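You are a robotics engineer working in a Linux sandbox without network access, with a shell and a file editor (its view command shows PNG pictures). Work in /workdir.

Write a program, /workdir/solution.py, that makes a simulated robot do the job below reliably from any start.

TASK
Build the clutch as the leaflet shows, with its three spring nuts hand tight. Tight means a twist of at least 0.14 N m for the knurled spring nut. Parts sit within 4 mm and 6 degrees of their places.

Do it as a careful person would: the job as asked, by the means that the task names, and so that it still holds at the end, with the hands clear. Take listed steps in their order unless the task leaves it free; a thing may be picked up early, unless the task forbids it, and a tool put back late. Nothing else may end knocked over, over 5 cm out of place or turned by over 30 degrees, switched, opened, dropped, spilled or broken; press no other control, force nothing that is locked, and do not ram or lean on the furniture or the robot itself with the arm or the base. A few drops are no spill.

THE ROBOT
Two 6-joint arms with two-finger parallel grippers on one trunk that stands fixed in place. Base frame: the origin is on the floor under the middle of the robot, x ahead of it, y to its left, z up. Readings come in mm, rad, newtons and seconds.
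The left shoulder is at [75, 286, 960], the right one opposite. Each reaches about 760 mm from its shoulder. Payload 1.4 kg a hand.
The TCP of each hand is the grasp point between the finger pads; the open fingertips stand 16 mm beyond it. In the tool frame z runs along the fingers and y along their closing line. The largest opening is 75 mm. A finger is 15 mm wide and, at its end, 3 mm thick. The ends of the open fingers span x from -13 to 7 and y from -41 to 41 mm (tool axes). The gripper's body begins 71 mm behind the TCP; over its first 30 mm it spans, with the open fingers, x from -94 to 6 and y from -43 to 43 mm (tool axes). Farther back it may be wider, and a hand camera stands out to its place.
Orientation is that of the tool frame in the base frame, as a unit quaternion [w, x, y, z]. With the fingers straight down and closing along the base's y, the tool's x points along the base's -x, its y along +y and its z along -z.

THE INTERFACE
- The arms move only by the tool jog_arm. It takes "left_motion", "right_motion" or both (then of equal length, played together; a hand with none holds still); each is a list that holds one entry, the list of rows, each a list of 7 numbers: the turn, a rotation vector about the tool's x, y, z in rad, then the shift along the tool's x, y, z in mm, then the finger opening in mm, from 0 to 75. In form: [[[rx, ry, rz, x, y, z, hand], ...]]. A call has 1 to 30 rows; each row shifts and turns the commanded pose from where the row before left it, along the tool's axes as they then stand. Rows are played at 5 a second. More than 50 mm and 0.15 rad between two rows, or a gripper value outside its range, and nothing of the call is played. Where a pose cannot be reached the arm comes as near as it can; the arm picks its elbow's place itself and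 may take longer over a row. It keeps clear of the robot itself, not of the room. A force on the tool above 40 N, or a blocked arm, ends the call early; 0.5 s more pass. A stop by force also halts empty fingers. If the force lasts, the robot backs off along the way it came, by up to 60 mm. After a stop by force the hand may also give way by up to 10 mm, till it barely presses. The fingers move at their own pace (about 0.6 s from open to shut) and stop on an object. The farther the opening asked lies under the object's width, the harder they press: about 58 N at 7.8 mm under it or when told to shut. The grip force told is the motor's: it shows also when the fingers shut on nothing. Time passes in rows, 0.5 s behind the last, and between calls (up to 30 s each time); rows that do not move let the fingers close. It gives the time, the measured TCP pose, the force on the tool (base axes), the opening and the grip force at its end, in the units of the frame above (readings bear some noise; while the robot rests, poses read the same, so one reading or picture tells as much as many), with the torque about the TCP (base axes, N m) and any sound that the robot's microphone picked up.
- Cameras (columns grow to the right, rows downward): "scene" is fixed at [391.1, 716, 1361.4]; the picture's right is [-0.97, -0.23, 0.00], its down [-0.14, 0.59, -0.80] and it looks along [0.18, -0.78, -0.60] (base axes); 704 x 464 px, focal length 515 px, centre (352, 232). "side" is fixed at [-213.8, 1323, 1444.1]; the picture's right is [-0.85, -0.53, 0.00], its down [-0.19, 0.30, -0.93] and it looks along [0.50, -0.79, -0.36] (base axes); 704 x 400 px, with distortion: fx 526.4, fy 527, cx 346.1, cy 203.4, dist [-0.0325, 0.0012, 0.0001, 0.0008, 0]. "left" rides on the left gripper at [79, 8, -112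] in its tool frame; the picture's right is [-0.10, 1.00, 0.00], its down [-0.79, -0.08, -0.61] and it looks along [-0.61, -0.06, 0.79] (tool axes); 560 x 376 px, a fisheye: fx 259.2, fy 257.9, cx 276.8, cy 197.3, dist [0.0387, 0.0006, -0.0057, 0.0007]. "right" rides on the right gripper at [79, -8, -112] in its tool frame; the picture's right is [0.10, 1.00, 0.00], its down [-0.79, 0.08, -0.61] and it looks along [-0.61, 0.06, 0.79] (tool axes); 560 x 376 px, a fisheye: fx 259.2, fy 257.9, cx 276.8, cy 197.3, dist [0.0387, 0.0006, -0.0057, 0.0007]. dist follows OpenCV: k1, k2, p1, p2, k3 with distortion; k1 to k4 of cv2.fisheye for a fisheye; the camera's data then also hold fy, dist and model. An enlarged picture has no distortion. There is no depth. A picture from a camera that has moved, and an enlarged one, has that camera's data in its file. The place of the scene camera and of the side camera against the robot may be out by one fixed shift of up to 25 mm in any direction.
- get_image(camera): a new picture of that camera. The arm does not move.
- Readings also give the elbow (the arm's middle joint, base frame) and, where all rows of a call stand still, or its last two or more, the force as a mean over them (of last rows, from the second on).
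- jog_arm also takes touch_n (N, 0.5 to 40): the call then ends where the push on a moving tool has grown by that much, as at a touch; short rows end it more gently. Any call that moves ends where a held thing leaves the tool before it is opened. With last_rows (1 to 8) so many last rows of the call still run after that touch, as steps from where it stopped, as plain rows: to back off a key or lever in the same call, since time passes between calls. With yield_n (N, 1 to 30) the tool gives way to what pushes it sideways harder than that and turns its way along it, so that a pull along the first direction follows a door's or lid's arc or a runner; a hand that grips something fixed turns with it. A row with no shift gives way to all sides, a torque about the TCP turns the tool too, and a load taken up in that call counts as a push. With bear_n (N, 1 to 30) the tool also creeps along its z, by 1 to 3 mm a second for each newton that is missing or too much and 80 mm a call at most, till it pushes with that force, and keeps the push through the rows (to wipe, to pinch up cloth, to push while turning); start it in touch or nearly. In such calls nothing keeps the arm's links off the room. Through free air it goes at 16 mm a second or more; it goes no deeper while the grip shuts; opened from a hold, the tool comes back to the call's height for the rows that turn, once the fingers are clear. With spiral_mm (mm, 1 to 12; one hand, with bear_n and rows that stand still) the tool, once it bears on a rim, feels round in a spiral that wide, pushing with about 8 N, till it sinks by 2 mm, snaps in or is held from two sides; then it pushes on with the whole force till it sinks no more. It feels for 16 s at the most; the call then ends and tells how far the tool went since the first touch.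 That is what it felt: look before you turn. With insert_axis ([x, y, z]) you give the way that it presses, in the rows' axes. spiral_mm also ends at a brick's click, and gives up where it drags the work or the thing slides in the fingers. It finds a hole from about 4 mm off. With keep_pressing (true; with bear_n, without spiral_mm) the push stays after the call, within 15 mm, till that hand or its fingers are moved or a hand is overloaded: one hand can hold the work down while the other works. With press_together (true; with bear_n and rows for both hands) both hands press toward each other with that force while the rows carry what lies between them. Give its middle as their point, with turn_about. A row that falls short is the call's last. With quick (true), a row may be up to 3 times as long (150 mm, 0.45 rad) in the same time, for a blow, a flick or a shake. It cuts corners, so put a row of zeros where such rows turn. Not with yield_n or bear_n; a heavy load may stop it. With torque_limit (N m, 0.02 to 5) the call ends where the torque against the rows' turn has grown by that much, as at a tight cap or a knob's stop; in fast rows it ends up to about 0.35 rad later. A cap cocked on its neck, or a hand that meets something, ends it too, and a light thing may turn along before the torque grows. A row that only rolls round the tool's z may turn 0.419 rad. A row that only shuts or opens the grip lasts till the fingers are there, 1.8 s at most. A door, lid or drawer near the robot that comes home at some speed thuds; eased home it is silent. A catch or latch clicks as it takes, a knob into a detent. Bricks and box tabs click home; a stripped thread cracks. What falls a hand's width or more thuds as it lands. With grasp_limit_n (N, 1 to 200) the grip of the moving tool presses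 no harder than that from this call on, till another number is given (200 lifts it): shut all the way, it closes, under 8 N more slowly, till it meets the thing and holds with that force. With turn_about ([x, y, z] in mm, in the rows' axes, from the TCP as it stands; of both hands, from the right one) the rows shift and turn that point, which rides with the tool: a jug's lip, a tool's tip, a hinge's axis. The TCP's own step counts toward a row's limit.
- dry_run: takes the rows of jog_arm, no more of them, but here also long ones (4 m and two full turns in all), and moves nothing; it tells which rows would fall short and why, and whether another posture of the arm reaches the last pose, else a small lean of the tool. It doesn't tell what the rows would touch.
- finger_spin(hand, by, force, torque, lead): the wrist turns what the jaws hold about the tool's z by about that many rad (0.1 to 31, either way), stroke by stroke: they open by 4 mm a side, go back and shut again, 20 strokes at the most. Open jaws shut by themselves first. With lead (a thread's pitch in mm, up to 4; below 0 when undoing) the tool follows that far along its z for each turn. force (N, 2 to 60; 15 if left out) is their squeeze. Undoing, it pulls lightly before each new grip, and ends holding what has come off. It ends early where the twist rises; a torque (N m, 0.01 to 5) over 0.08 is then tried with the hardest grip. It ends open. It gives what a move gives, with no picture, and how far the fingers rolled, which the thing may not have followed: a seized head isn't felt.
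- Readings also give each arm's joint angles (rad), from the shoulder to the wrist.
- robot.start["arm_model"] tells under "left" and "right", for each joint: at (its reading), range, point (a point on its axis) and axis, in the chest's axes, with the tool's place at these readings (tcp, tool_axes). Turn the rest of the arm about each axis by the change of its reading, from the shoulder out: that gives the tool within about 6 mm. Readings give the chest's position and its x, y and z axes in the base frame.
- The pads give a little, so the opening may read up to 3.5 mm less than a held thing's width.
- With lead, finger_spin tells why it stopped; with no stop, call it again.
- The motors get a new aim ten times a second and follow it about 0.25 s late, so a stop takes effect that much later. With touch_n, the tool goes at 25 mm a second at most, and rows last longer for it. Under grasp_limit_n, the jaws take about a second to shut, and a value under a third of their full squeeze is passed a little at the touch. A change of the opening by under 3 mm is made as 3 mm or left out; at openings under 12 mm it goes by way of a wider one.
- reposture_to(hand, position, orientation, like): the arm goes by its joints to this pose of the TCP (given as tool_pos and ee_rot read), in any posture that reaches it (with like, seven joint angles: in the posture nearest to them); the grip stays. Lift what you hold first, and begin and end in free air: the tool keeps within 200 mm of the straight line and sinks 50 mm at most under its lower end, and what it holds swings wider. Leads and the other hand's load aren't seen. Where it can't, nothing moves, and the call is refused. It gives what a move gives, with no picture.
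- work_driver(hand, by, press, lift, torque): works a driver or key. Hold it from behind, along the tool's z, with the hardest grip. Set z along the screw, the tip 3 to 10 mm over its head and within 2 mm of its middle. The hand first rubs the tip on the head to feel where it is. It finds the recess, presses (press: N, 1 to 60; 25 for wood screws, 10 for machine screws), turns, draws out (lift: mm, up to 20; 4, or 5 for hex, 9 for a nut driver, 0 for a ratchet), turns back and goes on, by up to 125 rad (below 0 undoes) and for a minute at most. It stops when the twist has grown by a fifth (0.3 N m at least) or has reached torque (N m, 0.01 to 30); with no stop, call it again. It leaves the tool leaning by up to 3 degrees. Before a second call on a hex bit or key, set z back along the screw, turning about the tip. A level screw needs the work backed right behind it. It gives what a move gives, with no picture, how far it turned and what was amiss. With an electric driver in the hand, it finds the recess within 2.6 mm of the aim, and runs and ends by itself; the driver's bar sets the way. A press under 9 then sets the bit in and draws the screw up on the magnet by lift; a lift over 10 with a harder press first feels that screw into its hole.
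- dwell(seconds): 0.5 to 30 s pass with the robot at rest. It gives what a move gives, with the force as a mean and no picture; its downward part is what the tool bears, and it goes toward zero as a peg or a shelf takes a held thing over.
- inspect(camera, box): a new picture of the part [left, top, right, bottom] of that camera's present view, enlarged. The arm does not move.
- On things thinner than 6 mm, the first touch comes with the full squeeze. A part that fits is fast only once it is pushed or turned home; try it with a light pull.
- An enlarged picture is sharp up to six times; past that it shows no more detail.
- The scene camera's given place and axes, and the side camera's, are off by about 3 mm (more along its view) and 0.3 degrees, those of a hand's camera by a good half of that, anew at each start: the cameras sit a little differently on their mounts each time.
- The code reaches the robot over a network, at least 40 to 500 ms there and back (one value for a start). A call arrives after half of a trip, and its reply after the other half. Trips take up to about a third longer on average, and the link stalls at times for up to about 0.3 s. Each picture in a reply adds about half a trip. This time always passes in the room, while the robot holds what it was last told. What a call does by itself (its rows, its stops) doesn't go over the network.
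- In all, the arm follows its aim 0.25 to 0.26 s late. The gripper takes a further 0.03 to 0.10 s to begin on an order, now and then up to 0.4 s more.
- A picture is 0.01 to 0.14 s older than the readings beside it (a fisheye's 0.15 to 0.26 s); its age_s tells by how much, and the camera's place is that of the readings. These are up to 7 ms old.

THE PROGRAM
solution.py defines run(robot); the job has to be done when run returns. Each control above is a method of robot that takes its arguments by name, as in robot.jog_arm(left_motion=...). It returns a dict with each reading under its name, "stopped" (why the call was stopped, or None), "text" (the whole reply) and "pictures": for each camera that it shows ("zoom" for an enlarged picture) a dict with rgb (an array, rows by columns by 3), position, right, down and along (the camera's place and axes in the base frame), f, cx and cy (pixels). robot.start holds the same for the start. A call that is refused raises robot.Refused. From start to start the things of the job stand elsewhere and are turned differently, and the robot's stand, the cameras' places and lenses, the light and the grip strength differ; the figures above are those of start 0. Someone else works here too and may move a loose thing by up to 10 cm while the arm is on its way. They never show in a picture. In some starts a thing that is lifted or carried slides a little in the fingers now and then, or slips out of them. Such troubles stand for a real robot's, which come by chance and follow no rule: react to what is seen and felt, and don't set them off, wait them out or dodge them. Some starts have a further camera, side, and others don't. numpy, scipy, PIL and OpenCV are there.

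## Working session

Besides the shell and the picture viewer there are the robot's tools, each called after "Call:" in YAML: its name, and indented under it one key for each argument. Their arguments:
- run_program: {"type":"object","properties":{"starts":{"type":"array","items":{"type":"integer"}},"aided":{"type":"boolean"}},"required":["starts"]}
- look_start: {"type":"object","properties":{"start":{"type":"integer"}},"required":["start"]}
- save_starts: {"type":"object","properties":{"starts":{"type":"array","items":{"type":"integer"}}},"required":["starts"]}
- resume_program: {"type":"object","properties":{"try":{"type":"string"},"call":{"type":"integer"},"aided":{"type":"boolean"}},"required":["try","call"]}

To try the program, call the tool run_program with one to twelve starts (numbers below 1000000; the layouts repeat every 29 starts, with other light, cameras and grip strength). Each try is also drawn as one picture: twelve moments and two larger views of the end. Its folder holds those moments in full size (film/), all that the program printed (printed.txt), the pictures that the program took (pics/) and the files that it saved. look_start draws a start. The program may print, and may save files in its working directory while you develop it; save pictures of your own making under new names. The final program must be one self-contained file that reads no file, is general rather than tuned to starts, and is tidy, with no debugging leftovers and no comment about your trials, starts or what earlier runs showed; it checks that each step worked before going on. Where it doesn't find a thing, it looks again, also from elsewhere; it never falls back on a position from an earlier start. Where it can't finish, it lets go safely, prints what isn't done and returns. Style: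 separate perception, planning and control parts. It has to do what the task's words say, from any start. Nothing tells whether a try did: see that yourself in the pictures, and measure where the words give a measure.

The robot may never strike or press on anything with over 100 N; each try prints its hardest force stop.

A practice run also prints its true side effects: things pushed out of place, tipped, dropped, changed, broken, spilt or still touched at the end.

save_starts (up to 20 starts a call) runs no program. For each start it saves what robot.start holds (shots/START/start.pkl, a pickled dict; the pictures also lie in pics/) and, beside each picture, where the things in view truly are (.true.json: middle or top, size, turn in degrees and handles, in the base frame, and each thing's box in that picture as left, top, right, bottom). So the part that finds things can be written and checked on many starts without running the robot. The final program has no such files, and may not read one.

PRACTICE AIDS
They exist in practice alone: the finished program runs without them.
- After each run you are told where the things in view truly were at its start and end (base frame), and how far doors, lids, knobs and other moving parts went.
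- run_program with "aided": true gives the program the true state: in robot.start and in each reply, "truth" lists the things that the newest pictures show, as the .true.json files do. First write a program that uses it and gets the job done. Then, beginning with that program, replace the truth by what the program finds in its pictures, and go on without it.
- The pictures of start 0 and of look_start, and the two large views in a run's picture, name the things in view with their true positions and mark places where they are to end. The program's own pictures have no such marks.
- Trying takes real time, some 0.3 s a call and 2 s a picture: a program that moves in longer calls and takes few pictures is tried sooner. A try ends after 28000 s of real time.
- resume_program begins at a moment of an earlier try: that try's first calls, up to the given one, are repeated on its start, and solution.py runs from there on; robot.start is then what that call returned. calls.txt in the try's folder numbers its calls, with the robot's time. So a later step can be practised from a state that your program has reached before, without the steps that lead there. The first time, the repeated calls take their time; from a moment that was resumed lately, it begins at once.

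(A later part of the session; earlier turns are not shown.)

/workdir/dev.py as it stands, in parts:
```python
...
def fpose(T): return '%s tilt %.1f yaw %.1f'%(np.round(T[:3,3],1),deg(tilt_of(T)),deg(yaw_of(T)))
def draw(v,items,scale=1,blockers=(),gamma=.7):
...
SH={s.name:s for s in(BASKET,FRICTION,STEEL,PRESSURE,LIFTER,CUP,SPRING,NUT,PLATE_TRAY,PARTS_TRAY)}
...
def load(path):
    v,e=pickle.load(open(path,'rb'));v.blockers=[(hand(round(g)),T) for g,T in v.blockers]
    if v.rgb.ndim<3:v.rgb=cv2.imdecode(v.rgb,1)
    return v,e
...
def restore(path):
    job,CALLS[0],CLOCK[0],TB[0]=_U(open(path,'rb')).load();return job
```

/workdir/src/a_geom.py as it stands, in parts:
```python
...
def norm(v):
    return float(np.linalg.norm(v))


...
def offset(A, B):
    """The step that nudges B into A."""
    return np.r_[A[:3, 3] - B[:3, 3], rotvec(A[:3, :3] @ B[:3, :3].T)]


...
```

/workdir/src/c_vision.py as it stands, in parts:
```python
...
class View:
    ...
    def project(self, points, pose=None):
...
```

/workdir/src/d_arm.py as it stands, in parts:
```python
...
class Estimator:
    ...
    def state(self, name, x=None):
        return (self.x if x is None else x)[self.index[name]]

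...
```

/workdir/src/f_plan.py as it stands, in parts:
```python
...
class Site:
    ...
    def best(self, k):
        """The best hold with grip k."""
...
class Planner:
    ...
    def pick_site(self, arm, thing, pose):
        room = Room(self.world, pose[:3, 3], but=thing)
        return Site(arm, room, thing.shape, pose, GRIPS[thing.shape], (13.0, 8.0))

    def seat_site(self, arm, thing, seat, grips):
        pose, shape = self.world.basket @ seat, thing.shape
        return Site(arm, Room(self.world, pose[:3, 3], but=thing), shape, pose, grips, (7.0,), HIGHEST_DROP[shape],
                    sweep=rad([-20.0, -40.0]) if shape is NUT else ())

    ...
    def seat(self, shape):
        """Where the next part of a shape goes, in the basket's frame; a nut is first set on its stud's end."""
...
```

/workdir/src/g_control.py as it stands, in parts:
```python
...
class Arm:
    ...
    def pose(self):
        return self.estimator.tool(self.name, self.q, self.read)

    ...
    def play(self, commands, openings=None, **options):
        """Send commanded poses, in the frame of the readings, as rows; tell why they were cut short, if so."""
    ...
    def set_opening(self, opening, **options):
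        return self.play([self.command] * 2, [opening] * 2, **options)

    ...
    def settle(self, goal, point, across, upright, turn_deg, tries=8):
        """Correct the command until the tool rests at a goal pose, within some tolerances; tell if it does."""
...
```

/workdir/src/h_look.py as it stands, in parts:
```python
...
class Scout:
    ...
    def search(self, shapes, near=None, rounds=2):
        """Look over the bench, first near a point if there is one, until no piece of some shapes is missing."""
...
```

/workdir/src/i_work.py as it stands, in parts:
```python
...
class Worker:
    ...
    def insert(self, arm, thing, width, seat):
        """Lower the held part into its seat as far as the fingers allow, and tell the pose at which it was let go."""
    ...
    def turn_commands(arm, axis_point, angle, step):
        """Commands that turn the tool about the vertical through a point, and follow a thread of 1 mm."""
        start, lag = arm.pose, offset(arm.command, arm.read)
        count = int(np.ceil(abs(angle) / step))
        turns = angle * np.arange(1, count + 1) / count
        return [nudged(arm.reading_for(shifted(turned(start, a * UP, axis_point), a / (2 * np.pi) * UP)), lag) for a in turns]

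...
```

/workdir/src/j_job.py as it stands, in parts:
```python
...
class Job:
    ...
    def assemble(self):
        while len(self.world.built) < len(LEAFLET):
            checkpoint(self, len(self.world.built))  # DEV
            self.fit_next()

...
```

```bash
cd /workdir && cat tmp/main_solution.py; cat > tmp/p120.py <<'E'
import sys;sys.path.insert(0,'/workdir');sys.path.insert(0,'/workdir/src')
import dev
from j_job import *
for st in (120,126):
    job=dev.restore(f'/workdir/runs/026_start{st}/cp/4.pkl')
    w,p=job.world,job.planner
    th=[t for t in w.loose if t.shape is FRICTION][0]
    print(st,fpose(th.pose),'basket',fpose(w.basket), [a.kinematics.base for a in p.arms])
    for arm in p.arms:
        s=p.pick_site(arm,th,th.pose);t=p.seat_site(arm,th,p.seat(FRICTION),GRIPS[FRICTION])
        print(arm.name, np.round(job.rig.estimator.state(arm.name),3))
        for k,g in enumerate(GRIPS[FRICTION]):
            a,b=s.best(k).cost,t.best(k).cost
            if np.isfinite(s.costs[k].min()) or np.isfinite(t.costs[k].min()):print('  ',k,'pitch %.0f'%deg(np.arccos(-g.pose[2,2])),'strain %.2f %.2f'%(s.costs[k].min(),t.costs[k].min()),'hold %.2f %.2f'%(a,b)) if k<24 else 0
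E
python3 tmp/p120.py
```

```text
import sys; sys.path.insert(0,'/workdir'); sys.path.insert(0,'/workdir/src')
import j_job,dev,time,traceback
def run(robot):
    dev.ROBOT[0]=robot;dev.TRUTH[0]=robot.start.get('truth')
    try:
        if 'arm_model' in robot.start: j_job.run(robot)
        else:
            job=dev.restore(open('/workdir/tmp/resume.txt').read().strip())
            dev.log('RESUMED',dev.CLOCK[0],robot.start['clock'])
            job.assemble()
    except Exception: dev.log('CRASH',traceback.format_exc())
    dev.log('END cpu',time.process_time(),'rss',__import__('resource').getrusage(0).ru_maxrss>>10)
120 [ 664.2 -138.4  758.9] tilt 0.3 yaw -0.1 basket [659.3  50.4 740. ] tilt 0.0 yaw -81.7 [array([ 60.16, 299.99, 919.  ]), array([  60.04, -300.01,  919.  ])]
left [-0.01 -0.01  0.    0.04 -0.02 -0.02  0.   -0.   -0.   -0.02 -0.   -0.   -0.01  0.   -0.    0.   -0.   -0.    0.    0.    0.    0.   -0.   -0.    2.4   4.79 -3.97  0.   -0.01  0.   -1.36  0.58 -0.36
 -0.    0.    0.    1.85  2.1  -0.55  0.    0.   -0.   -0.21 -0.24 -0.21 -0.    0.   -0.  ]
   16 pitch 45 strain inf 0.62 hold inf 1.95
   17 pitch 45 strain inf 0.62 hold inf 1.90
   18 pitch 50 strain inf 0.23 hold inf 1.57
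   19 pitch 50 strain inf 0.23 hold inf 1.47
   20 pitch 55 strain inf 0.27 hold inf 1.63
   21 pitch 55 strain inf 0.27 hold inf 1.53
   22 pitch 60 strain inf 0.31 hold inf 1.63
   23 pitch 60 strain inf 0.31 hold inf 1.57
right [-0.    0.   -0.01  0.07 -0.01  0.02  0.   -0.01  0.   -0.01 -0.   -0.   -0.    0.   -0.01  0.    0.    0.   -0.   -0.   -0.   -0.    0.    0.    4.92  1.25 -2.01 -0.   -0.01 -0.   -1.19  0.53  1.73
  0.    0.    0.   -0.72  0.07  3.48  0.    0.   -0.    0.36 -0.42  0.04  0.   -0.   -0.  ]
   14 pitch 40 strain 0.40 inf hold 1.64 inf
   15 pitch 40 strain 0.40 inf hold 1.27 inf
   16 pitch 45 strain 0.18 inf hold 1.35 inf
   17 pitch 45 strain 0.18 inf hold 0.97 inf
   18 pitch 50 strain 0.22 inf hold inf inf
   19 pitch 50 strain 0.22 inf hold inf inf
   20 pitch 55 strain 0.27 0.84 hold inf 2.16
   21 pitch 55 strain 0.27 0.82 hold inf 2.08
   22 pitch 60 strain 0.31 0.49 hold inf 1.84
   23 pitch 60 strain 0.31 0.47 hold inf 1.74
126 [ 660.4 -242.8  759.4] tilt 0.2 yaw 0.1 basket [589.8 -52.1 740. ] tilt 0.0 yaw -90.0 [array([ 60.16, 299.89, 919.  ]), array([  60.04, -300.11,  919.  ])]
left [-0.   -0.   -0.    0.05 -0.02  0.01  0.   -0.01 -0.   -0.03 -0.    0.    0.    0.    0.    0.   -0.   -0.    0.    0.    0.    0.   -0.    0.    1.34  0.5  -4.12  0.   -0.01  0.   -1.57 -0.02 -0.62
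  0.   -0.   -0.   -1.04 -2.66  2.54  0.   -0.    0.   -0.24 -0.2  -0.19 -0.   -0.    0.  ]
   14 pitch 40 strain inf 0.76 hold inf 2.09
   15 pitch 40 strain inf 0.76 hold inf 2.01
   16 pitch 45 strain inf 0.24 hold inf 1.61
   17 pitch 45 strain inf 0.24 hold inf 1.52
   18 pitch 50 strain inf 0.23 hold inf 1.59
   19 pitch 50 strain inf 0.23 hold inf 1.47
   20 pitch 55 strain inf 0.27 hold inf 1.64
   21 pitch 55 strain inf 0.27 hold inf 1.53
   22 pitch 60 strain inf 0.31 hold inf 1.63
   23 pitch 60 strain inf 0.31 hold inf 1.57
right [ 0.01 -0.   -0.    0.03  0.03  0.03  0.   -0.   -0.   -0.01  0.    0.   -0.    0.   -0.   -0.    0.   -0.    0.    0.    0.    0.   -0.   -0.   -4.83 -1.42 -3.42 -0.   -0.01  0.   -1.32  0.05 -0.97
 -0.    0.    0.    0.67 -1.27  0.39 -0.    0.    0.   -0.03  0.09 -0.29  0.   -0.    0.  ]
   10 pitch 30 strain inf 0.63 hold inf 1.95
   11 pitch 30 strain inf 0.63 hold inf 1.86
   12 pitch 35 strain 0.52 0.23 hold inf 1.59
   13 pitch 35 strain 0.51 0.22 hold inf 1.50
   14 pitch 40 strain 0.15 0.14 hold inf 1.47
   15 pitch 40 strain 0.15 0.14 hold inf 1.37
   16 pitch 45 strain 0.20 0.18 hold inf 1.55
   17 pitch 45 strain 0.20 0.18 hold 1.41 1.46
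   18 pitch 50 strain 0.24 0.23 hold inf 1.59
   19 pitch 50 strain 0.24 0.23 hold inf 1.47
   20 pitch 55 strain 0.28 0.27 hold inf 1.59
   21 pitch 55 strain 0.28 0.27 hold inf 1.53
   22 pitch 60 strain 0.32 0.31 hold inf 1.67
   23 pitch 60 strain 0.32 0.31 hold inf 1.59
```

```bash
cd /workdir && W=220 ./S runs/026_start133 13 16 | grep -v ' q 0\.\|  lower\|lined' | cut -c1-220 | head -90
```

```text
 990 c830 CHECKPOINT 13
 995 c833 MOVE knurled spring nut [ 562.1 -262.8  749. ] tilt 0.0 yaw 0.0 right cost 1.24 pitch 50 rest False
1010 c845   TRUTH before grip (array([-95.4, -88.2,  -0.5]), 'tilt', 0, 'believed 0', 'z', [749.0, 762.0], 'yaw', -82.0)
1012 c846 grip 18.20 expected 18.30
1015 c848 in hand [-1.3  0.1 -0.1] [ 0.2  0.3 -0.2]
1015 c848 placing [ 0.  24.  88.2] tilt 0.0 yaw 180.0 pitch 50 cost 0.90
1052 c885   TRUTH lowered (array([-112.1, -108.4,  -85.2]), 'tilt', 90, 'believed 0', 'z', [737.0, 761.0], 'yaw', 179.0)
1055 c886 release [ 0.6 24.1 88.2] tilt 0.1 yaw 140.4
1061 c892 seated ['#342', '#343'] 0.73(88,t1) 0.73(88,t1) [ 0.2 24.  87.8] tilt 0.5 yaw 140.4
1061 c893   TRUTH seated (array([-111.9, -109.1,  -85.7]), 'tilt', 90, 'believed 0', 'z', [737.0, 761.0], 'yaw', 179.0)
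1061 c893 strokes left pitch 65 stroke 90
1089 c910   stroke 87 [-1.  -3.6 -1.1] [-0.  -0.  -0.2]
1099 c914   stroke 174 [-1.   2.5 -5.7] [0.5 0.7 0. ]
1110 c918   stroke 261 [0.6 0.2 0.1] [0.2 0.2 0.2]
1117 c919   stroke 348 [ 0.4  0.1 -0.8] [ 0.3 -0.1  0.3]
1124 c920   stroke 435 [-1.2  0.2 -0.7] [0.  0.2 0.1]
1131 c921   stroke 522 [-0.7 -0.6 -1.1] [ 0.3 -0.1  0.2]
1138 c922   stroke 609 [-0.5 -0.2 -0.9] [0.4 0.1 0.2]
1145 c923   stroke 696 [-0.3 -0.1  0.9] [0.2 0.3 0.4]
1152 c924   stroke 783 [-1.1  0.3  0.3] [0.4 0.2 0.3]
1160 c925   stroke 870 [-0.3 -0.6 -0. ] [0.1 0.2 0.3]
1167 c926   stroke 957 [ 0.1 -0.9  0.1] [0.2 0.2 0.2]
1174 c927   stroke 1044 [-0.7 -0.2  0.6] [0.1 0.  0.1]
1182 c928   stroke 1131 [-1.5 -0.9 -1.2] [ 0.3 -0.1  0.4]
1190 c930   stroke 1218 [1.2 0.5 0.6] [ 0.  -0.1 -0.2]
1197 c931   stroke 1305 [0.  0.7 0.1] [ 0.   0.  -0.2]
1204 c932   stroke 1392 [0.5 0.6 1. ] [ 0.1 -0.  -0.1]
1211 c933   stroke 1479 [-0.6 -0.4  0.1] [-0.3  0.2 -0.3]
1219 c934   stroke 1566 [ 0.8  0.5 -0.1] [0. 0. 0.]
1226 c935   stroke 1653 [ 0.   0.7 -0.5] [-0.1  0.1 -0.2]
1233 c936   stroke 1740 [-0.7  0.6 -0.4] [0.1 0.  0.1]
1240 c937   stroke 1827 [0.4 0.8 1. ] [-0.2  0.3 -0.1]
1247 c938   stroke 1914 [ 0.6  1.2 -0.2] [-0.1  0.1 -0.3]
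1254 c939   stroke 2001 [-0.   1.8 -0.3] [ 0.1 -0.   0.1]
1262 c941   stroke 2088 [-0.9 -1.7  0.8] [-0.  -0.  -0.5]
1264 c943   TRUTH run down (array([-112.6, -109.3,  -85. ]), 'tilt', 90, 'believed 0', 'z', [737.0, 761.0], 'yaw', 179.0)
1281 c949   tighten None turned -57.5 gap 17.40 torque [0.07, 0.06, 0.12]
1281 c950   TRUTH tightened (array([-112.6, -109.3,  -85. ]), 'tilt', 90, 'believed 0', 'z', [737.0, 761.0], 'yaw', 179.0)
1290 c956   tighten row 3  turned -2.3 gap 17.90 torque [0.03, -0.01, 0.01]
1290 c957   TRUTH tightened (array([-112.6, -109.3,  -85. ]), 'tilt', 90, 'believed 0', 'z', [737.0, 761.0], 'yaw', 179.0)
1297 c963   tighten row 3  turned -1.3 gap 17.90 torque [-0.04, -0.07, 0.0]
1297 c964   TRUTH tightened (array([-112.6, -109.3,  -85. ]), 'tilt', 90, 'believed 0', 'z', [737.0, 761.0], 'yaw', 179.0)
1307 c971 seated ['#352', '#353'] 0.75(82,t0) 0.75(82,t0) 0.75(82,t0) [-0.1 24.  82. ] tilt 0.2 yaw -0.0
1307 c971 TIGHT True
1307 c971 CHECKPOINT 14
1312 c974 MOVE knurled spring nut [ 463.8 -351.1  749. ] tilt 0.0 yaw 0.0 right cost 0.56 pitch 55 rest False
1326 c985   TRUTH before grip (array([ 1.6, -0. , -0.6]), 'tilt', 0, 'believed 0', 'z', [749.0, 762.0], 'yaw', -82.0)
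1328 c986 grip 17.40 expected 18.30
1331 c988 in hand [ 0.1  0.  -0.5] [ 0.  -0.5 -0. ]
1331 c988 placing [-20.8 -12.   88.2] tilt 0.0 yaw 150.0 pitch 55 cost 0.29
1359 c1011   TRUTH lowered (array([-0.1,  0.3,  1. ]), 'tilt', 0, 'believed 0', 'z', [828.0, 841.0], 'yaw', -26.0)
1362 c1012 release [-19.1 -11.3  87. ] tilt 0.1 yaw 110.1
1367 c1015 CRASH Traceback (most recent call last):
  File "solution.py", line 6, in run
    if 'arm_model' in robot.start: j_job.run(robot)
                                   ~~~~~~~~~^^^^^^^
  File "/workdir/src/j_job.py", line 153, in run
    job.assemble()
    ~~~~~~~~~~~~^^
  File "/workdir/src/j_job.py", line 138, in assemble
    self.fit_next()
    ~~~~~~~~~~~~~^^
  File "/workdir/src/j_job.py", line 126, in fit_next
    self.try_part(thing, self.planner.seat(thing.shape))
    ~~~~~~~~~~~~~^^^^^^^^^^^^^^^^^^^^^^^^^^^^^^^^^^^^^^^
  File "/workdir/src/j_job.py", line 99, in try_part
    pose = self.confirm(move.arm, thing, seat, release)
  File "/workdir/src/j_job.py", line 49, in confirm
    found = self.scout.find_seated(arm, shape, self.guesses(shape, seat, release), aside)
  File "/workdir/src/h_look.py", line 225, in find_seated
    self.look_from(arm, world.basket[:3, 3] + 60 * UP, 75, 215, 60, aside_deg)
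    ~~~~~~~~~~~~~~^^^^^^^^^^^^^^^^^^^^^^^^^^^^^^^^^^^^^^^^^^^^^^^^^^^^^^^^^^^^
  File "/workdir/src/h_look.py", line 30, in look_from
    ~~~~~~~~~~^^^^^^
    self.other.park()
    ~~~~~~~~~~~~~~~^^
  File "/workdir/src/g_control.py", line 179, in park
    ~~~~~~~~~~~^^^^^^
    self.other.park()
    ~~~~~~~~~~~~~~~^^
  File "/workdir/src/g_control.py", line 179, in park
    ~~~~~~~~~~~^^^^^^
    self.other.park()
    ~~~~~~~~~~~~~~~^^
  File "/workdir/src/g_control.py", line 179, in park
    ~~~~~~~~~~~^^^^^^
    self.other.park()
    ~~~~~~~~~~~~~~~^^
  File "/workdir/src/g_control.py", line 179, in park
    ~~~~~~~~~~~^^^^^^
```

```bash
cd /workdir && cat > tmp/tight.py <<'E'
import glob,re,sys
for d in sorted(glob.glob(f'/workdir/runs/{sys.argv[1]}_*')):
    out=[];print(d.split('/')[-1])
    for l in open(d+'/log.txt'):
        if ' strokes ' in l: out=[' '.join(l.split()[3:])]
        m=re.search(r'TRUTH (run down|tightened) \(array\(\[(.*?)\]\).*?\'z\', \[(\d+).*\'yaw\', (.*)\)',l)
        if m:
            e=[float(x) for x in m.group(2).split(',')]
            out.append('<y%s z%s>'%(m.group(4)[:-2],m.group(3)) if abs(e[0])+abs(e[1])<8 else '<?>')
        m=re.search(r'tighten (.*?) turned (\S+) gap (\S+) torque \[(.*)\]',l)
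        if m: out.append('%s%s T%s'%('' if m.group(1)=='None' else '!',m.group(2),m.group(4).split(',')[2].strip()))
        if 'TIGHT' in l: print('   ',' '.join(out),l.split()[-1])
E
python3 tmp/tight.py 026; python3 tmp/tight.py 025
```

```text
026_start116
026_start120
026_start121
    right pitch 50 stroke 90 <y35 z822> !-54.1 T0.06 <y-5 z822> !-21.3 T0.07 <y-10 z822> True
    right pitch 35 stroke 90 <y125 z822> !-39.6 T0.0 <y87 z822> !-9.3 T0.09 <y77 z822> True
    left pitch 50 stroke 90 <?> !-44.3 T-0.01 <?> !-9.4 T-0.04 <?> True
026_start122
    left pitch 45 stroke 90 <y119 z822> !-12.0 T-0.01 <y112 z822> !-3.8 T0.04 <y109 z822> True
    left pitch 30 stroke 90 <y49 z822> !-29.0 T-0.01 <y26 z822> !-20.8 T0.05 <y4 z822> True
    right pitch 45 stroke 90 <?> !-23.0 T-0.02 <?> !-11.0 T0.0 <?> True
026_start125
    left pitch 10 stroke 90 <y45 z822> -56.9 T0.19 <y3 z822> !-7.1 T0.0 <y-3 z822> !-22.3 T0.04 <y-25 z822> True
    left pitch 10 stroke 90 False
    left pitch 10 stroke 90 <y-9 z822> !-18.6 T-0.01 <y-27 z822> !-9.4 T-0.01 <y-28 z822> True
    left pitch 20 stroke 90 <?> !-13.2 T-0.01 <?> !-13.6 T-0.03 <?> True
026_start126
    right pitch 55 stroke 90 <y0 z822> !-39.9 T0.1 <y-40 z822> !-7.5 T0.03 <y-47 z822> True
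    left pitch 65 stroke 90 <?> !-34.1 T0.05 <?> !-13.0 T-0.04 <?> True
    right pitch 45 stroke 90 <y-151 z822> !-24.5 T0.02 <y-168 z822> !-17.2 T0.04 <y175 z822> True
026_start127
    left pitch 55 stroke 65 <?> !-21.0 T0.03 <?> !-8.6 T0.15 <?> True
    right pitch 55 stroke 90 <y72 z822> !-9.8 T-0.04 <y65 z822> !-8.2 T-0.04 <y64 z822> True
    left pitch 50 stroke 80 <y19 z822> !-1.5 T0.02 <y17 z822> !-1.4 T0.01 <y14 z822> True
026_start130
    left pitch 55 stroke 90 <y-21 z822> -57.5 T0.1 <y-62 z822> !-36.0 T-0.04 <y-77 z822> !-1.7 T0.13 <y-79 z822> True
    left pitch 50 stroke 90 <?> !-44.2 T0.04 <?> !-4.7 T0.03 <?> True
    left pitch 15 stroke 90 <y75 z822> !-48.7 T0.01 <y42 z822> !-15.0 T0.0 <y40 z822> True
026_start133
    left pitch 65 stroke 90 <?> -57.5 T0.12 <?> !-2.3 T0.01 <?> !-1.3 T0.0 <?> True
026_start135
    right pitch 25 stroke 90 <y10 z822> !-48.5 T0.06 <y-22 z822> !-15.1 T-0.01 <y-25 z822> True
    right pitch 40 stroke 90 <y-165 z822> !-26.7 T0.02 <y180 z822> !-22.3 T0.11 <y157 z822> True
    right pitch 35 stroke 90 <?> !-8.6 T0.01 <?> !-12.8 T0.05 <?> True
026_start140
    right pitch 65 stroke 90 <y146 z822> !-11.5 T0.02 <y136 z822> !-28.4 T-0.08 <y108 z822> True
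    left pitch 15 stroke 90 <?> !-18.7 T-0.12 <?> !-6.6 T-0.07 <?> True
    left pitch 30 stroke 90 <y33 z822> !-17.3 T0.06 <y16 z822> !-2.6 T-0.07 <y16 z822> True
026_start141
025_start2
    right pitch 60 stroke 90 True
    left pitch 45 stroke 90 True
    right pitch 55 stroke 80 True
025_start23
    right pitch 40 stroke 90 True
    left pitch 30 stroke 90 True
    right pitch 25 stroke 90 True
```

```bash
cd /workdir && grep -n "CHECKPOINT 1[345]" runs/026_start125/log.txt runs/026_start130/log.txt; grep -n "^ *\(#\)\?\(8[0-9][0-9]\|9[0-9][0-9]\)" runs/026_start125/calls.txt | head -3; head -5 runs/026_start125/calls.txt | cut -c1-200; wc -l runs/026_start125/calls.txt; tail -2 runs/026_start125/log.txt; W=200 ./S runs/026_start125 14 15 | grep -v ' q 0\.\|  lower\|lined\| stroke ' | head -40
```

```text
runs/026_start125/log.txt:834:1406 c1021 CHECKPOINT 13
runs/026_start125/log.txt:972:1764 c1174 CHECKPOINT 14
runs/026_start125/log.txt:1110:2117 c1331 CHECKPOINT 15
runs/026_start130/log.txt:1061:1819 c1411 CHECKPOINT 13
runs/026_start130/log.txt:1193:2172 c1560 CHECKPOINT 14
runs/026_start130/log.txt:1324:2511 c1706 CHECKPOINT 15
800:800 1071.3 s inspect
801:801 1072.8 s jog_arm
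802:802 1075.1 s jog_arm
1 0.4 s inspect
2 0.9 s inspect
3 1.3 s get_image
4 2.8 s inspect
5 6.0 s jog_arm
1466 runs/026_start125/calls.txt
2457 c1466 travel right lag [ 0.2  0.8 -2. ] [-0.1  0.4 -0.3] r 247
2457 c1466 END cpu 175.97 rss 208
1764 c1174 CHECKPOINT 14
1769 c1177 MOVE knurled spring nut [ 383.3 -225.2  749. ] tilt 0.0 yaw -0.0 right cost 0.24 pitch 35 rest False
1784 c1189   TRUTH before grip (array([ 0.2,  1.8, -0.6]), 'tilt', 0, 'believed 0', 'z', [749.0, 762.0], 'yaw', -86.0)
1786 c1190 grip 18.00 expected 18.30
1788 c1192 in hand [-1.6 -0.1  0.1] [ 0.  0. -0.]
1788 c1192 placing [-20.8 -12.   88.2] tilt 0.0 yaw 30.0 pitch 35 cost 0.13
1826 c1225   TRUTH lowered (array([0.4, 1. , 0.6]), 'tilt', 0, 'believed 0', 'z', [828.0, 841.0], 'yaw', -40.0)
1829 c1226 release [-21.6 -11.9  87.7] tilt 0.3 yaw -10.0
1835 c1232 seated ['#452', '#453'] 0.71(88,t1) 0.71(88,t1) [-21.1 -11.9  87.5] tilt 1.2 yaw -10.0
1835 c1233   TRUTH seated (array([-0.3,  0.2,  0.2]), 'tilt', 0, 'believed 0', 'z', [828.0, 841.0], 'yaw', -81.0)
1863 c1254 TROUBLE the fingers did not get around the knurled spring nut
1868 c1258 seated ['#462', '#463'] 0.74(88,t0) 0.74(88,t0) 0.74(88,t0) [-20.9 -12.1  87.7] tilt 0.4 yaw 0.0
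1868 c1258 TIGHT False
2093 c1314   TRUTH run down (array([-0. ,  0.3, -5.6]), 'tilt', 0, 'believed 1', 'z', [822.0, 835.0], 'yaw', -9.0)
2099 c1316   tighten row 12 turned -18.6 gap 17.60 torque [-0.06, 0.02, -0.01]
2099 c1317   TRUTH tightened (array([-0. ,  0.3, -5.6]), 'tilt', 0, 'believed 1', 'z', [822.0, 835.0], 'yaw', -27.0)
2109 c1323   tighten row 7  turned -9.4 gap 17.40 torque [0.07, 0.01, -0.01]
2109 c1324   TRUTH tightened (array([-0. ,  0.3, -5.6]), 'tilt', 0, 'believed 1', 'z', [822.0, 835.0], 'yaw', -28.0)
2117 c1331 seated ['#472', '#473'] 0.76(82,t0) 0.76(82,t0) 0.76(82,t0) [-20.8 -12.2  81.8] tilt 0.4 yaw -0.0
2117 c1331 TIGHT True
```

```bash
cd /workdir && cat > tmp/x_tight.py <<'E'
import sys; sys.path.insert(0,'/workdir'); sys.path.insert(0,'/workdir/src')
import j_job,dev,time,traceback
from j_job import *
class Done(Exception):pass
def nut_yaw(foot):
    CALLS[0]+=1
    ts=[t for t in dev.ROBOT[0].get_image(camera='scene')['truth'] if t['name']==NUT.name]
    t=min(ts,key=lambda t:norm(np.array(t['centre'][:2])-foot[:2]));return t['yaw'],t['foot_top_z'][0]
def tighten(self,arm,tool,foot,stroke):
    for F in (0,14,14,20,20,26,26,32,32,40,40,48,55,55,55,55):
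        arm.settle(tool, PAD, 0.7, 1.5, 2.5, tries=4)
        if F:arm.set_opening(0.0,grasp_limit_n=F)
        start=arm.pose;out=[nut_yaw(foot)]
        cmds=self.turn_commands(arm,foot,-rad(48),rad(3))
        for i in range(0,len(cmds),4):
            r=arm.play(cmds[i:i+4]+[cmds[i:i+4][-1]]*1)
            R=dev.LAST[0]
            out.append('%.0f:%s T%.2f F%.0f g%.1f%s'%(deg(offset(arm.pose,start)[5]),nut_yaw(foot)[0],R[arm.name+'_wrist_torque'][2],R[arm.name+'_grasp_force'],arm.gap,r or ''))
        arm.set_opening(NUT_OPENING)
        log('X',F,*out,'open',nut_yaw(foot))
        arm.play(self.turn_commands(arm, foot, offset(tool, arm.pose)[5], 0.1))
    raise Done
Worker.tighten=tighten
def run(robot):
    dev.ROBOT[0]=robot;dev.TRUTH[0]=robot.start.get('truth')
    try:
        job=dev.restore('/workdir/runs/026_start125/cp/14.pkl')
        dev.log('RESUMED',dev.CLOCK[0],robot.start['clock'],list(robot.start))
        job.assemble()
    except Done: pass
    except Exception: dev.log('CRASH',traceback.format_exc())
    dev.log('END cpu',time.process_time())
E
cp tmp/x_tight.py solution.py; sed -n 1172,1177p runs/026_start125/calls.txt
```

```text
1172 1764.3 s jog_arm
1173 1764.5 s inspect
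1174 1764.9 s inspect
1175 1769.5 s jog_arm
1176 1769.7 s inspect
1177 1770.2 s inspect
```

Call:
resume_program:
  try: "026_start125"
  call: 1174
  aided: true

```text
start 125: the program ran to its end; ended at 2322 s after 354 calls; force stops 0; side effects: none; picture: runs/027_start125/film.png
truly, at the start (base frame, mm): clutch basket middle [488.0, 106.0, 786.0], turned 19.0 degrees; friction plate middle [365.0, 295.0, 760.0], turned -89.0 degrees; steel plate middle [362.0, 445.0, 759.0], turned -89.0 degrees; friction plate middle [512.0, 448.0, 760.0], turned -89.0 degrees; steel plate middle [515.0, 298.0, 759.0], turned -89.0 degrees; friction plate middle [520.0, -90.0, 760.0], turned -90.0 degrees; clutch lifter middle [338.0, -177.0, 759.0], turned 18.0 degrees; pressure plate middle [509.0, -227.0, 770.0], turned -71.0 degrees; spring cup middle [374.0, -41.0, 760.0], turned 81.0 degrees; clutch spring middle [418.0, -26.0, 765.0], turned -114.0 degrees; spring cup middle [410.0, -125.0, 760.0], turned -90.0 degrees; clutch spring middle [394.0, -295.0, 765.0], turned 96.0 degrees; spring cup middle [330.0, -107.0, 760.0], turned -139.0 degrees; clutch spring middle [281.0, -288.0, 748.0], turned 90.0 degrees; knurled spring nut middle [379.0, -79.0, 755.0], turned -99.0 degrees; knurled spring nut middle [381.0, -228.0, 755.0], turned -86.0 degrees
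truly, at the end (base frame, mm): clutch basket middle [488.0, 106.0, 786.0], turned 19.0 degrees; friction plate middle [489.0, 106.0, 783.0], turned -26.0 degrees; steel plate middle [489.0, 105.0, 786.0], turned -176.0 degrees; friction plate middle [489.0, 105.0, 793.0], turned 154.0 degrees; steel plate middle [488.0, 104.0, 791.0], turned -42.0 degrees; friction plate middle [489.0, 106.0, 788.0], turned -117.0 degrees; clutch lifter middle [488.0, 106.0, 794.0], turned 60.0 degrees; pressure plate middle [488.0, 105.0, 808.0], turned 19.0 degrees; spring cup middle [480.0, 128.0, 800.0], turned 89.0 degrees; clutch spring middle [474.0, 86.0, 806.0], turned -109.0 degrees; spring cup middle [512.0, 101.0, 800.0], turned -57.0 degrees; clutch spring middle [479.0, 128.0, 806.0], turned 118.0 degrees; spring cup middle [473.0, 87.0, 800.0], turned -71.0 degrees; clutch spring middle [513.0, 101.0, 806.0], turned -137.0 degrees; knurled spring nut middle [480.0, 129.0, 829.0], turned -25.0 degrees; knurled spring nut middle [472.0, 88.0, 829.0], turned -121.0 degrees
```

```bash
cd /workdir; grep -n " X \|!!\|RESUMED\|CRASH\|run down\|strokes" runs/027_start125/log.txt | cut -c1-300
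```

```text
1:1764 c1174 RESUMED 1764.30 1764.90 ['stopped', 'text', 'clock', 'left_tool_pos', 'left_ee_rot', 'left_wrist_force', 'left_wrist_torque', 'left_finger_gap', 'left_grasp_force', 'left_joint angles', 'left_elbow', 'right_tool_pos', 'right_ee_rot', 'right_wrist_force', 'right_wrist_torque', 'right_fin
43:1833 c1230 strokes left pitch 10 stroke 90
109:2063 c1286   TRUTH run down (array([-0. ,  0.3, -5.7]), 'tilt', 0, 'believed 1', 'z', [822.0, 835.0], 'yaw', -10.0)
111:2073 c1297 X 0 (-10.0, 822.0) -12:-10.0 T0.00 F0 g27.7 -24:-10.0 T0.03 F0 g27.7 -35:-10.0 T0.01 F0 g27.7 -47:-10.0 T0.00 F0 g27.7 open (-10.0, 822.0)
113:2091 c1314 X 14 (-10.0, 822.0) -11:-10.0 T0.03 F13 g18.5 -24:-10.0 T0.01 F11 g18.0 -35:-10.0 T0.08 F12 g18.0 -47:-10.0 T0.07 F13 g18.5 open (-10.0, 822.0)
115:2106 c1328 X 14 (-10.0, 822.0) -11:-10.0 T0.06 F11 g18.5 -24:-10.0 T-0.02 F9 g18.0 -35:-10.0 T0.07 F9 g18.3 -47:-10.0 T0.03 F11 g18.5 open (-10.0, 822.0)
117:2123 c1343 X 20 (-10.0, 822.0) -11:-11.0 T0.06 F18 g18.3 -24:-11.0 T-0.03 F16 g17.8 -35:-12.0 T0.15 F17 g17.8 -47:-17.0 T0.11 F18 g18.0 open (-17.0, 822.0)
119:2142 c1360 X 20 (-17.0, 822.0) -11:-17.0 T0.15 F17 g18.3 -23:-17.0 T0.05 F18 g18.3 -35:-17.0 T0.17 F16 g17.6 -47:-19.0 T0.10 F18 g18.0 open (-19.0, 822.0)
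121:2157 c1374 X 26 (-19.0, 822.0) -10:-26.0 T0.18 F24 g17.6 -22:-36.0 T0.21 F24 g17.8 -35:-38.0 T0.18 F27 g18.3 -47:-38.0 T-0.04 F26 g18.0 open (-38.0, 822.0)
123:2171 c1387 X 26 (-38.0, 822.0) -12:-38.0 T0.10 F22 g18.0 -22:-39.0 T0.19 F26 g17.6 -34:-48.0 T0.28 F26 g17.6 -45:-58.0 T0.29 F26 g17.8 open (-59.0, 822.0)
125:2187 c1402 X 32 (-59.0, 822.0) -10:-59.0 T0.20 F30 g17.6 -22:-60.0 T0.17 F32 g18.0 -35:-61.0 T0.07 F31 g17.8 -46:-61.0 T0.21 F29 g17.6 open (-61.0, 822.0)
127:2205 c1419 X 32 (-61.0, 822.0) -10:-62.0 T0.19 F30 g17.6 -21:-71.0 T0.29 F30 g17.6 -34:-72.0 T0.17 F32 g18.0 -47:-72.0 T0.00 F31 g17.8 open (-72.0, 822.0)
129:2223 c1436 X 40 (-72.0, 822.0) -11:-72.0 T0.06 F31 g17.8 -22:-73.0 T0.23 F30 g17.6 -35:-73.0 T0.17 F33 g18.0 -47:-73.0 T0.07 F31 g17.8 open (-73.0, 822.0)
131:2242 c1453 X 40 (-73.0, 822.0) -11:-73.0 T0.04 F31 g17.8 -22:-74.0 T0.23 F30 g17.6 -35:-74.0 T0.21 F32 g18.0 -47:-75.0 T0.10 F32 g18.0 open (-75.0, 822.0)
133:2257 c1468 X 48 (-75.0, 822.0) -11:-75.0 T0.15 F42 g17.8 -22:-75.0 T0.18 F40 g17.4 -33:-82.0 T0.35 F41 g17.6 -46:-83.0 T0.21 F42 g18.0 open (-83.0, 822.0)
135:2272 c1482 X 55 (-83.0, 822.0) -9:-88.0 T0.30 F54 g17.8 -22:-89.0 T0.16 F54 g17.8 -35:-89.0 T0.07 F54 g17.4 -45:-95.0 T0.36 F54 g17.4 open (-95.0, 822.0)
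137:2290 c1499 X 55 (-95.0, 822.0) -10:-96.0 T0.30 F54 g17.4 -21:-105.0 T0.40 F54 g17.6 -34:-107.0 T0.34 F54 g17.8 -47:-107.0 T0.05 F54 g17.6 open (-107.0, 822.0)
139:2305 c1514 X 55 (-107.0, 822.0) -11:-107.0 T0.04 F54 g17.6 -21:-108.0 T0.33 F54 g17.4 -33:-112.0 T0.38 F54 g17.8 -46:-113.0 T0.16 F54 g17.8 open (-113.0, 822.0)
141:2319 c1527 X 55 (-113.0, 822.0) -10:-113.0 T0.17 F54 g17.8 -22:-113.0 T0.15 F55 g17.4 -33:-118.0 T0.42 F53 g17.6 -46:-121.0 T0.29 F54 g17.8 open (-121.0, 822.0)
```

```bash
cd /workdir
grep -n "lifter" runs/026_start141/log.txt | cut -c1-170 | head -30; cat runs/026_start141/printed.txt | head -3 | cut -c1-250; ls runs/026_start141/views | head -30
```

```text
40:  53 c39 #26 identify_small 0.30 clutch lifter [ 700.8 -277.2  751.5] tilt 75.3 yaw -45.2
41:  53 c39 search ['friction plate', 'clutch lifter', 'spring cup', 'clutch spring', 'knurled spring nut'] [ 494. -229.  740.]
51:  70 c49 #35 identify_small 0.32 clutch lifter [ 669.4 -287.2  751.6] tilt 83.6 yaw -92.7
52:  70 c49 search ['friction plate', 'clutch lifter'] [ 493. -399.  740.]
56:  84 c52 search ['friction plate', 'clutch lifter'] [ 663. -401.  740.]
60:  92 c56 #40 identify_small 0.15 clutch lifter [ 594.1 -460.6  747.2] tilt 1.8 yaw 0.0
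61:  92 c56 search ['friction plate', 'clutch lifter'] [ 664. -231.  740.]
66:  97 c60 search ['clutch lifter'] [465. -89. 740.]
69: 106 c63 search ['clutch lifter'] [660. 126. 740.]
73: 111 c66 search ['clutch lifter'] [661. 296. 740.]
77: 114 c70 #49 identify_small 0.12 clutch lifter [534.  332.2 748.3] tilt 2.0 yaw -0.0
78: 114 c71 #50 identify_small 0.06 clutch lifter [500.7 336.4 747. ] tilt 1.5 yaw 0.0
79: 114 c71 search ['clutch lifter'] [491. 297. 740.]
83: 125 c74 search ['clutch lifter'] [490. 127. 740.]
88: 135 c78 search ['clutch lifter'] [647. -46. 740.]
91: 141 c81 SURVEYED missing ['clutch lifter']
339: 520 c349 search ['clutch lifter'] [ 489. -227.  740.]
342: 527 c351 search ['clutch lifter'] [ 489. -397.  740.]
345: 530 c353 search ['clutch lifter'] [ 659. -397.  740.]
348: 536 c355 search ['clutch lifter'] [ 659. -227.  740.]
352: 540 c358 search ['clutch lifter'] [460. -87. 740.]
355: 547 c361 search ['clutch lifter'] [661. 124. 740.]
359: 551 c364 search ['clutch lifter'] [661. 294. 740.]
362: 555 c366 search ['clutch lifter'] [491. 295. 740.]
365: 561 c368 search ['clutch lifter'] [491. 125. 740.]
369: 571 c371 search ['clutch lifter'] [644. -49. 740.]
372: 575 c374 search ['clutch lifter'] [ 489. -227.  740.]
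375: 580 c376 search ['clutch lifter'] [ 489. -397.  740.]
379: 583 c379 search ['clutch lifter'] [ 659. -397.  740.]
382: 588 c381 search ['clutch lifter'] [ 659. -227.  740.]
Not done, as no clutch lifter was found. Not fitted: 1 x clutch lifter, 1 x pressure plate, 3 x spring cup, 3 x clutch spring, 3 x knurled spring nut
014_wide.pkl
015_identify_plate.pkl
016_identify_plate.pkl
017_identify_plate.pkl
018_identify_plate.pkl
019_identify_plate.pkl
020_identify_plate.pkl
030_wide.pkl
031_identify_plate.pkl
032_identify_plate.pkl
033_identify_small.pkl
034_identify_small.pkl
035_identify_small.pkl
036_identify_small.pkl
037_identify_small.pkl
038_identify_small.pkl
039_identify_small.pkl
041_wide.pkl
042_identify_plate.pkl
043_identify_small.pkl
044_identify_small.pkl
045_identify_small.pkl
046_identify_small.pkl
047_identify_small.pkl
048_identify_small.pkl
049_identify_small.pkl
051_wide.pkl
052_identify_plate.pkl
054_wide.pkl
055_identify_plate.pkl
```

```bash
cd /workdir && cat > tmp/v141.py <<'E'
import sys;sys.path.insert(0,'/workdir');sys.path.insert(0,'/workdir/src')
import dev
from j_job import *
ims=[]
for n in ('030','051'):
    v,e=dev.load(f'/workdir/runs/026_start141/views/{n}_wide.pkl')
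    im=dev.draw(v,[(dev.SH[s],p) for s,p in e['solids'] if 'tray' in s])
    c=v.project(np.array([520,-420,755.]));x,y=c.astype(int)
    raw=dev.draw(v,[])
    ims+= [raw,cv2.resize(raw[max(y-70,0):y+70,max(x-70,0):x+70],(560,560),interpolation=cv2.INTER_CUBIC)]
cv2.imwrite('/workdir/tmp/a.png',cv2.resize(np.vstack([np.hstack(ims[:2]),np.hstack(ims[2:])]),None,fx=.8,fy=.8))
E
python3 tmp/v141.py
```

```text
(no output)
```

View /workdir/tmp/a.png

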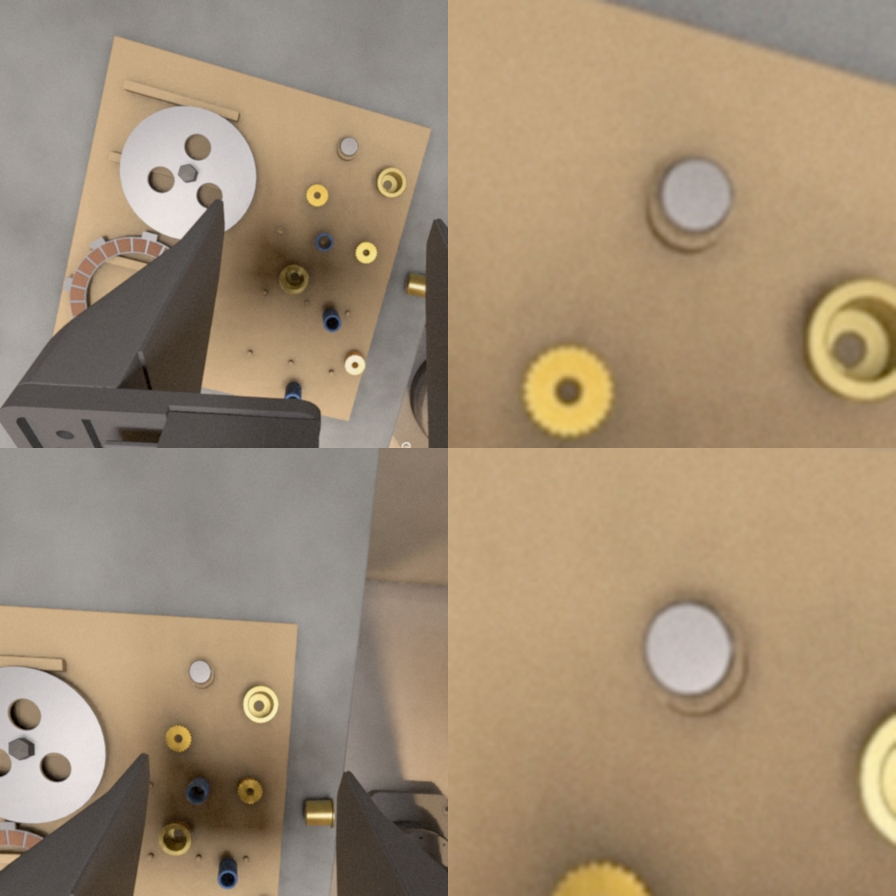

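```bash
cd /workdir && ./T 026 130 125 127; W=190 ./S runs/026_start130 7 10 | grep -v '  lower\|TRUTH' | awk '/MOVE|TROUBLE|placing|CHECK|in hand|UNSEEN|SLIP|BLOCK|release/' | head -70
```

```text
026_start125 cp 15 2457 cpu 175.97 rss 208 | [-]133s SURVEYED missing ['spring']; [0]173s friction slipped out of left hand; [9]804s cup has swung round in left hand; [9]827s cup had to be laid down; [12]1108s setdown; [12]1118s right arm did not get to its goal; [12]1136s setdown; [12]1145s right arm did not get to its goal; [12]1163s setdown; [12]1173s right arm did not get to its goal; [12]1190s setdown; [12]1200s right arm did not get to its goal; [12]1218s setdown; [12]1227s right arm did not get to its goal
026_start127 cp 15 2137 cpu 128.36 rss 215 | [-]116s SURVEYED missing ['nut']; [5]403s lifter is no longer where it was; [5]432s setdown; [15]1729s nut moved as fingers came down; [15]1750s setdown; [15]1758s nut is no longer where it was; [15]1786s setdown
026_start130 cp 15 2841 cpu 185.94 rss 212 | [9]778s part in hand cannot be seen x10; [11]1604s spring is no longer where it was; [12]1754s BLOCKED x2; [13]1897s BLOCKED
 565 c424 CHECKPOINT 7
 569 c427 MOVE spring cup [475.7 -43.9 749. ] tilt 0.0 yaw -0.0 left cost 0.75 pitch 30 rest False
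 591 c441 in hand [ 0.5 -0.4 -0.2] [ 0.9  0.1 -0.5]
 591 c441 placing [ 0.  23.6 59.2] tilt 0.0 yaw 180.0 pitch 30 cost 0.70
 621 c467 release [ 0.1 23.3 58.7] tilt 0.2 yaw 180.0
 628 c474 CHECKPOINT 8
 633 c477 MOVE spring cup [ 441.5 -223.6  749. ] tilt 0.0 yaw -0.0 right cost 1.07 pitch 50 rest False
 639 c479 #217 right cup q 0.67 130 innov [ 0.5  4.9 11.1] [-0.4  0.2  0. ] SLIP 34 sur 12
 651 c490 in hand [ 1.   0.1 -0.4] [ 0.2 -1.6 -0.2]
 651 c490 placing [-20.8 -12.3  58.6] tilt 0.0 yaw -150.0 pitch 48 cost 0.82
 718 c554 release [-21.3 -13.8  57.6] tilt 0.2 yaw -149.8
 726 c561 CHECKPOINT 9
 731 c564 MOVE spring cup [ 547.8 -283.2  749. ] tilt 0.0 yaw 0.0 right cost 1.12 pitch 50 rest False
 749 c578 in hand [-2.1 -0.1 -0.4] [ 0.4 -0.3 -0.4]
 749 c578 placing [ 20.7 -12.4  61. ] tilt 0.0 yaw -170.0 pitch 50 cost 1.02
 760 c583 #250 left cup q 0.59 95 innov [ 9.2  1.1 -2.2] [-0.3 -0.4  0. ] SLIP 44 sur 11
 778 c600 TROUBLE the part in the hand cannot be seen
 806 c619 MOVE spring cup [ 456.2 -247.3  749. ] tilt 0.0 yaw -0.0 right cost 1.12 pitch 50 rest False
 812 c621 #260 right cup q 0.67 137 innov [-5.8  2.1  4. ] [-1.2  3.3 -0. ] SLIP 57 sur 3
 826 c634 in hand [-0.5  0.1  0.3] [ 0.  -0.9 -0. ]
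 826 c634 placing [ 20.7 -12.4  59.1] tilt 0.0 yaw 180.0 pitch 49 cost 0.90
 851 c654 TROUBLE the part in the hand cannot be seen
 879 c673 MOVE spring cup [ 459.9 -246.7  749. ] tilt 0.0 yaw -0.0 right cost 1.12 pitch 50 rest False
 897 c686 in hand [-2.1  1.3 -0.2] [-2.  -0.8  2.3]
 897 c686 placing [ 20.7 -12.4  61.6] tilt 0.0 yaw 180.0 pitch 49 cost 1.05
 905 c691 #283 left cup q 0.58 89 innov [ 6.4  1.4 -2.5] [-0.5 -0.   0. ] SLIP 41 sur 7
 914 c699 TROUBLE the part in the hand cannot be seen
 944 c720 MOVE spring cup [ 456.5 -246.6  749. ] tilt 0.0 yaw -0.0 right cost 1.12 pitch 50 rest False
 963 c734 in hand [0.2 0.1 0.3] [ 0.2 -0.5 -0.2]
 963 c734 placing [ 20.7 -12.4  58.7] tilt 0.0 yaw 180.0 pitch 49 cost 0.88
 984 c750 TROUBLE the part in the hand cannot be seen
1012 c769 MOVE spring cup [ 459.3 -245.8  749. ] tilt 0.0 yaw -0.0 right cost 1.12 pitch 50 rest False
1028 c781 in hand [-0.6  0.1  0.5] [ 0.2 -0.7 -0.3]
1028 c781 placing [ 20.7 -12.4  59.2] tilt 0.0 yaw 180.0 pitch 49 cost 0.90
1037 c786 #316 left cup q 0.59 83 innov [ 5.5  0.7 -2.4] [-2.3  0.   0. ] SLIP 36 sur 5
1054 c802 TROUBLE the part in the hand cannot be seen
1082 c821 MOVE spring cup [ 455.9 -247.1  749. ] tilt 0.0 yaw -0.0 right cost 1.12 pitch 50 rest False
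1100 c834 in hand [-1.3 -0.5 -0.2] [ 1.1 -0.5 -1.3]
1100 c834 placing [ 20.7 -12.4  60.7] tilt 0.0 yaw 180.0 pitch 49 cost 1.00
1108 c839 #333 left cup q 0.58 86 innov [ 5.7  1.9 -2.1] [ 1.1 -0.1 -0. ] SLIP 36 sur 5
1127 c856 TROUBLE the part in the hand cannot be seen
1156 c876 MOVE spring cup [ 456.5 -245.8  749. ] tilt 0.0 yaw -0.0 right cost 1.12 pitch 50 rest False
1177 c892 in hand [ 0.4  0.2 -0.4] [-0.1 -0.5  0.1]
1177 c892 placing [ 20.7 -12.4  59. ] tilt 0.0 yaw 180.0 pitch 49 cost 0.90
1185 c897 #350 left cup q 0.58 86 innov [ 6.  1. -2.] [-1.8 -0.2  0. ] SLIP 39 sur 6
1196 c907 TROUBLE the part in the hand cannot be seen
1225 c927 MOVE spring cup [ 455.8 -246.3  749. ] tilt 0.0 yaw -0.0 right cost 1.12 pitch 50 rest False
1244 c942 in hand [-0.5 -0.  -0.4] [ 0.3 -0.1 -0.3]
1244 c942 placing [ 20.7 -12.4  59.7] tilt 0.0 yaw 180.0 pitch 50 cost 0.94
1252 c947 #367 left cup q 0.58 88 innov [ 6.3  1.6 -2.5] [ 0.2  0.4 -0. ] SLIP 45 sur 7
1268 c961 TROUBLE the part in the hand cannot be seen
1295 c980 MOVE spring cup [ 455.1 -247.3  749. ] tilt 0.0 yaw -0.0 right cost 1.12 pitch 50 rest False
1318 c998 in hand [-0.   0.6  0.1] [-0.7 -0.5  0.9]
1318 c998 placing [ 20.7 -12.4  59.3] tilt 0.0 yaw 180.0 pitch 50 cost 0.91
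1342 c1017 TROUBLE the part in the hand cannot be seen
1370 c1036 MOVE spring cup [ 457.3 -245.2  749. ] tilt 0.0 yaw -0.0 right cost 1.12 pitch 50 rest False
1395 c1055 in hand [ 0.1 -0.1 -0.6] [ 0.4 -0.2 -0.4]
1395 c1055 placing [ 20.7 -12.4  59.5] tilt 0.0 yaw 180.0 pitch 50 cost 0.93
1403 c1060 #400 left cup q 0.59 83 innov [ 5.4  1.6 -1.8] [-0.2  0.3 -0. ] SLIP 33 sur 5
1420 c1076 TROUBLE the part in the hand cannot be seen
1448 c1095 MOVE spring cup [ 458.  -245.7  749. ] tilt 0.0 yaw -0.0 right cost 1.12 pitch 50 rest False
1468 c1110 in hand [-2.   0.1  1.1] [ 0.1 -0.7 -0.1]
1468 c1110 placing [ 20.7 -12.4  59.8] tilt 0.0 yaw -170.0 pitch 49 cost 0.93
1521 c1162 release [ 20.7 -13.   60.5] tilt 0.3 yaw -170.2
```

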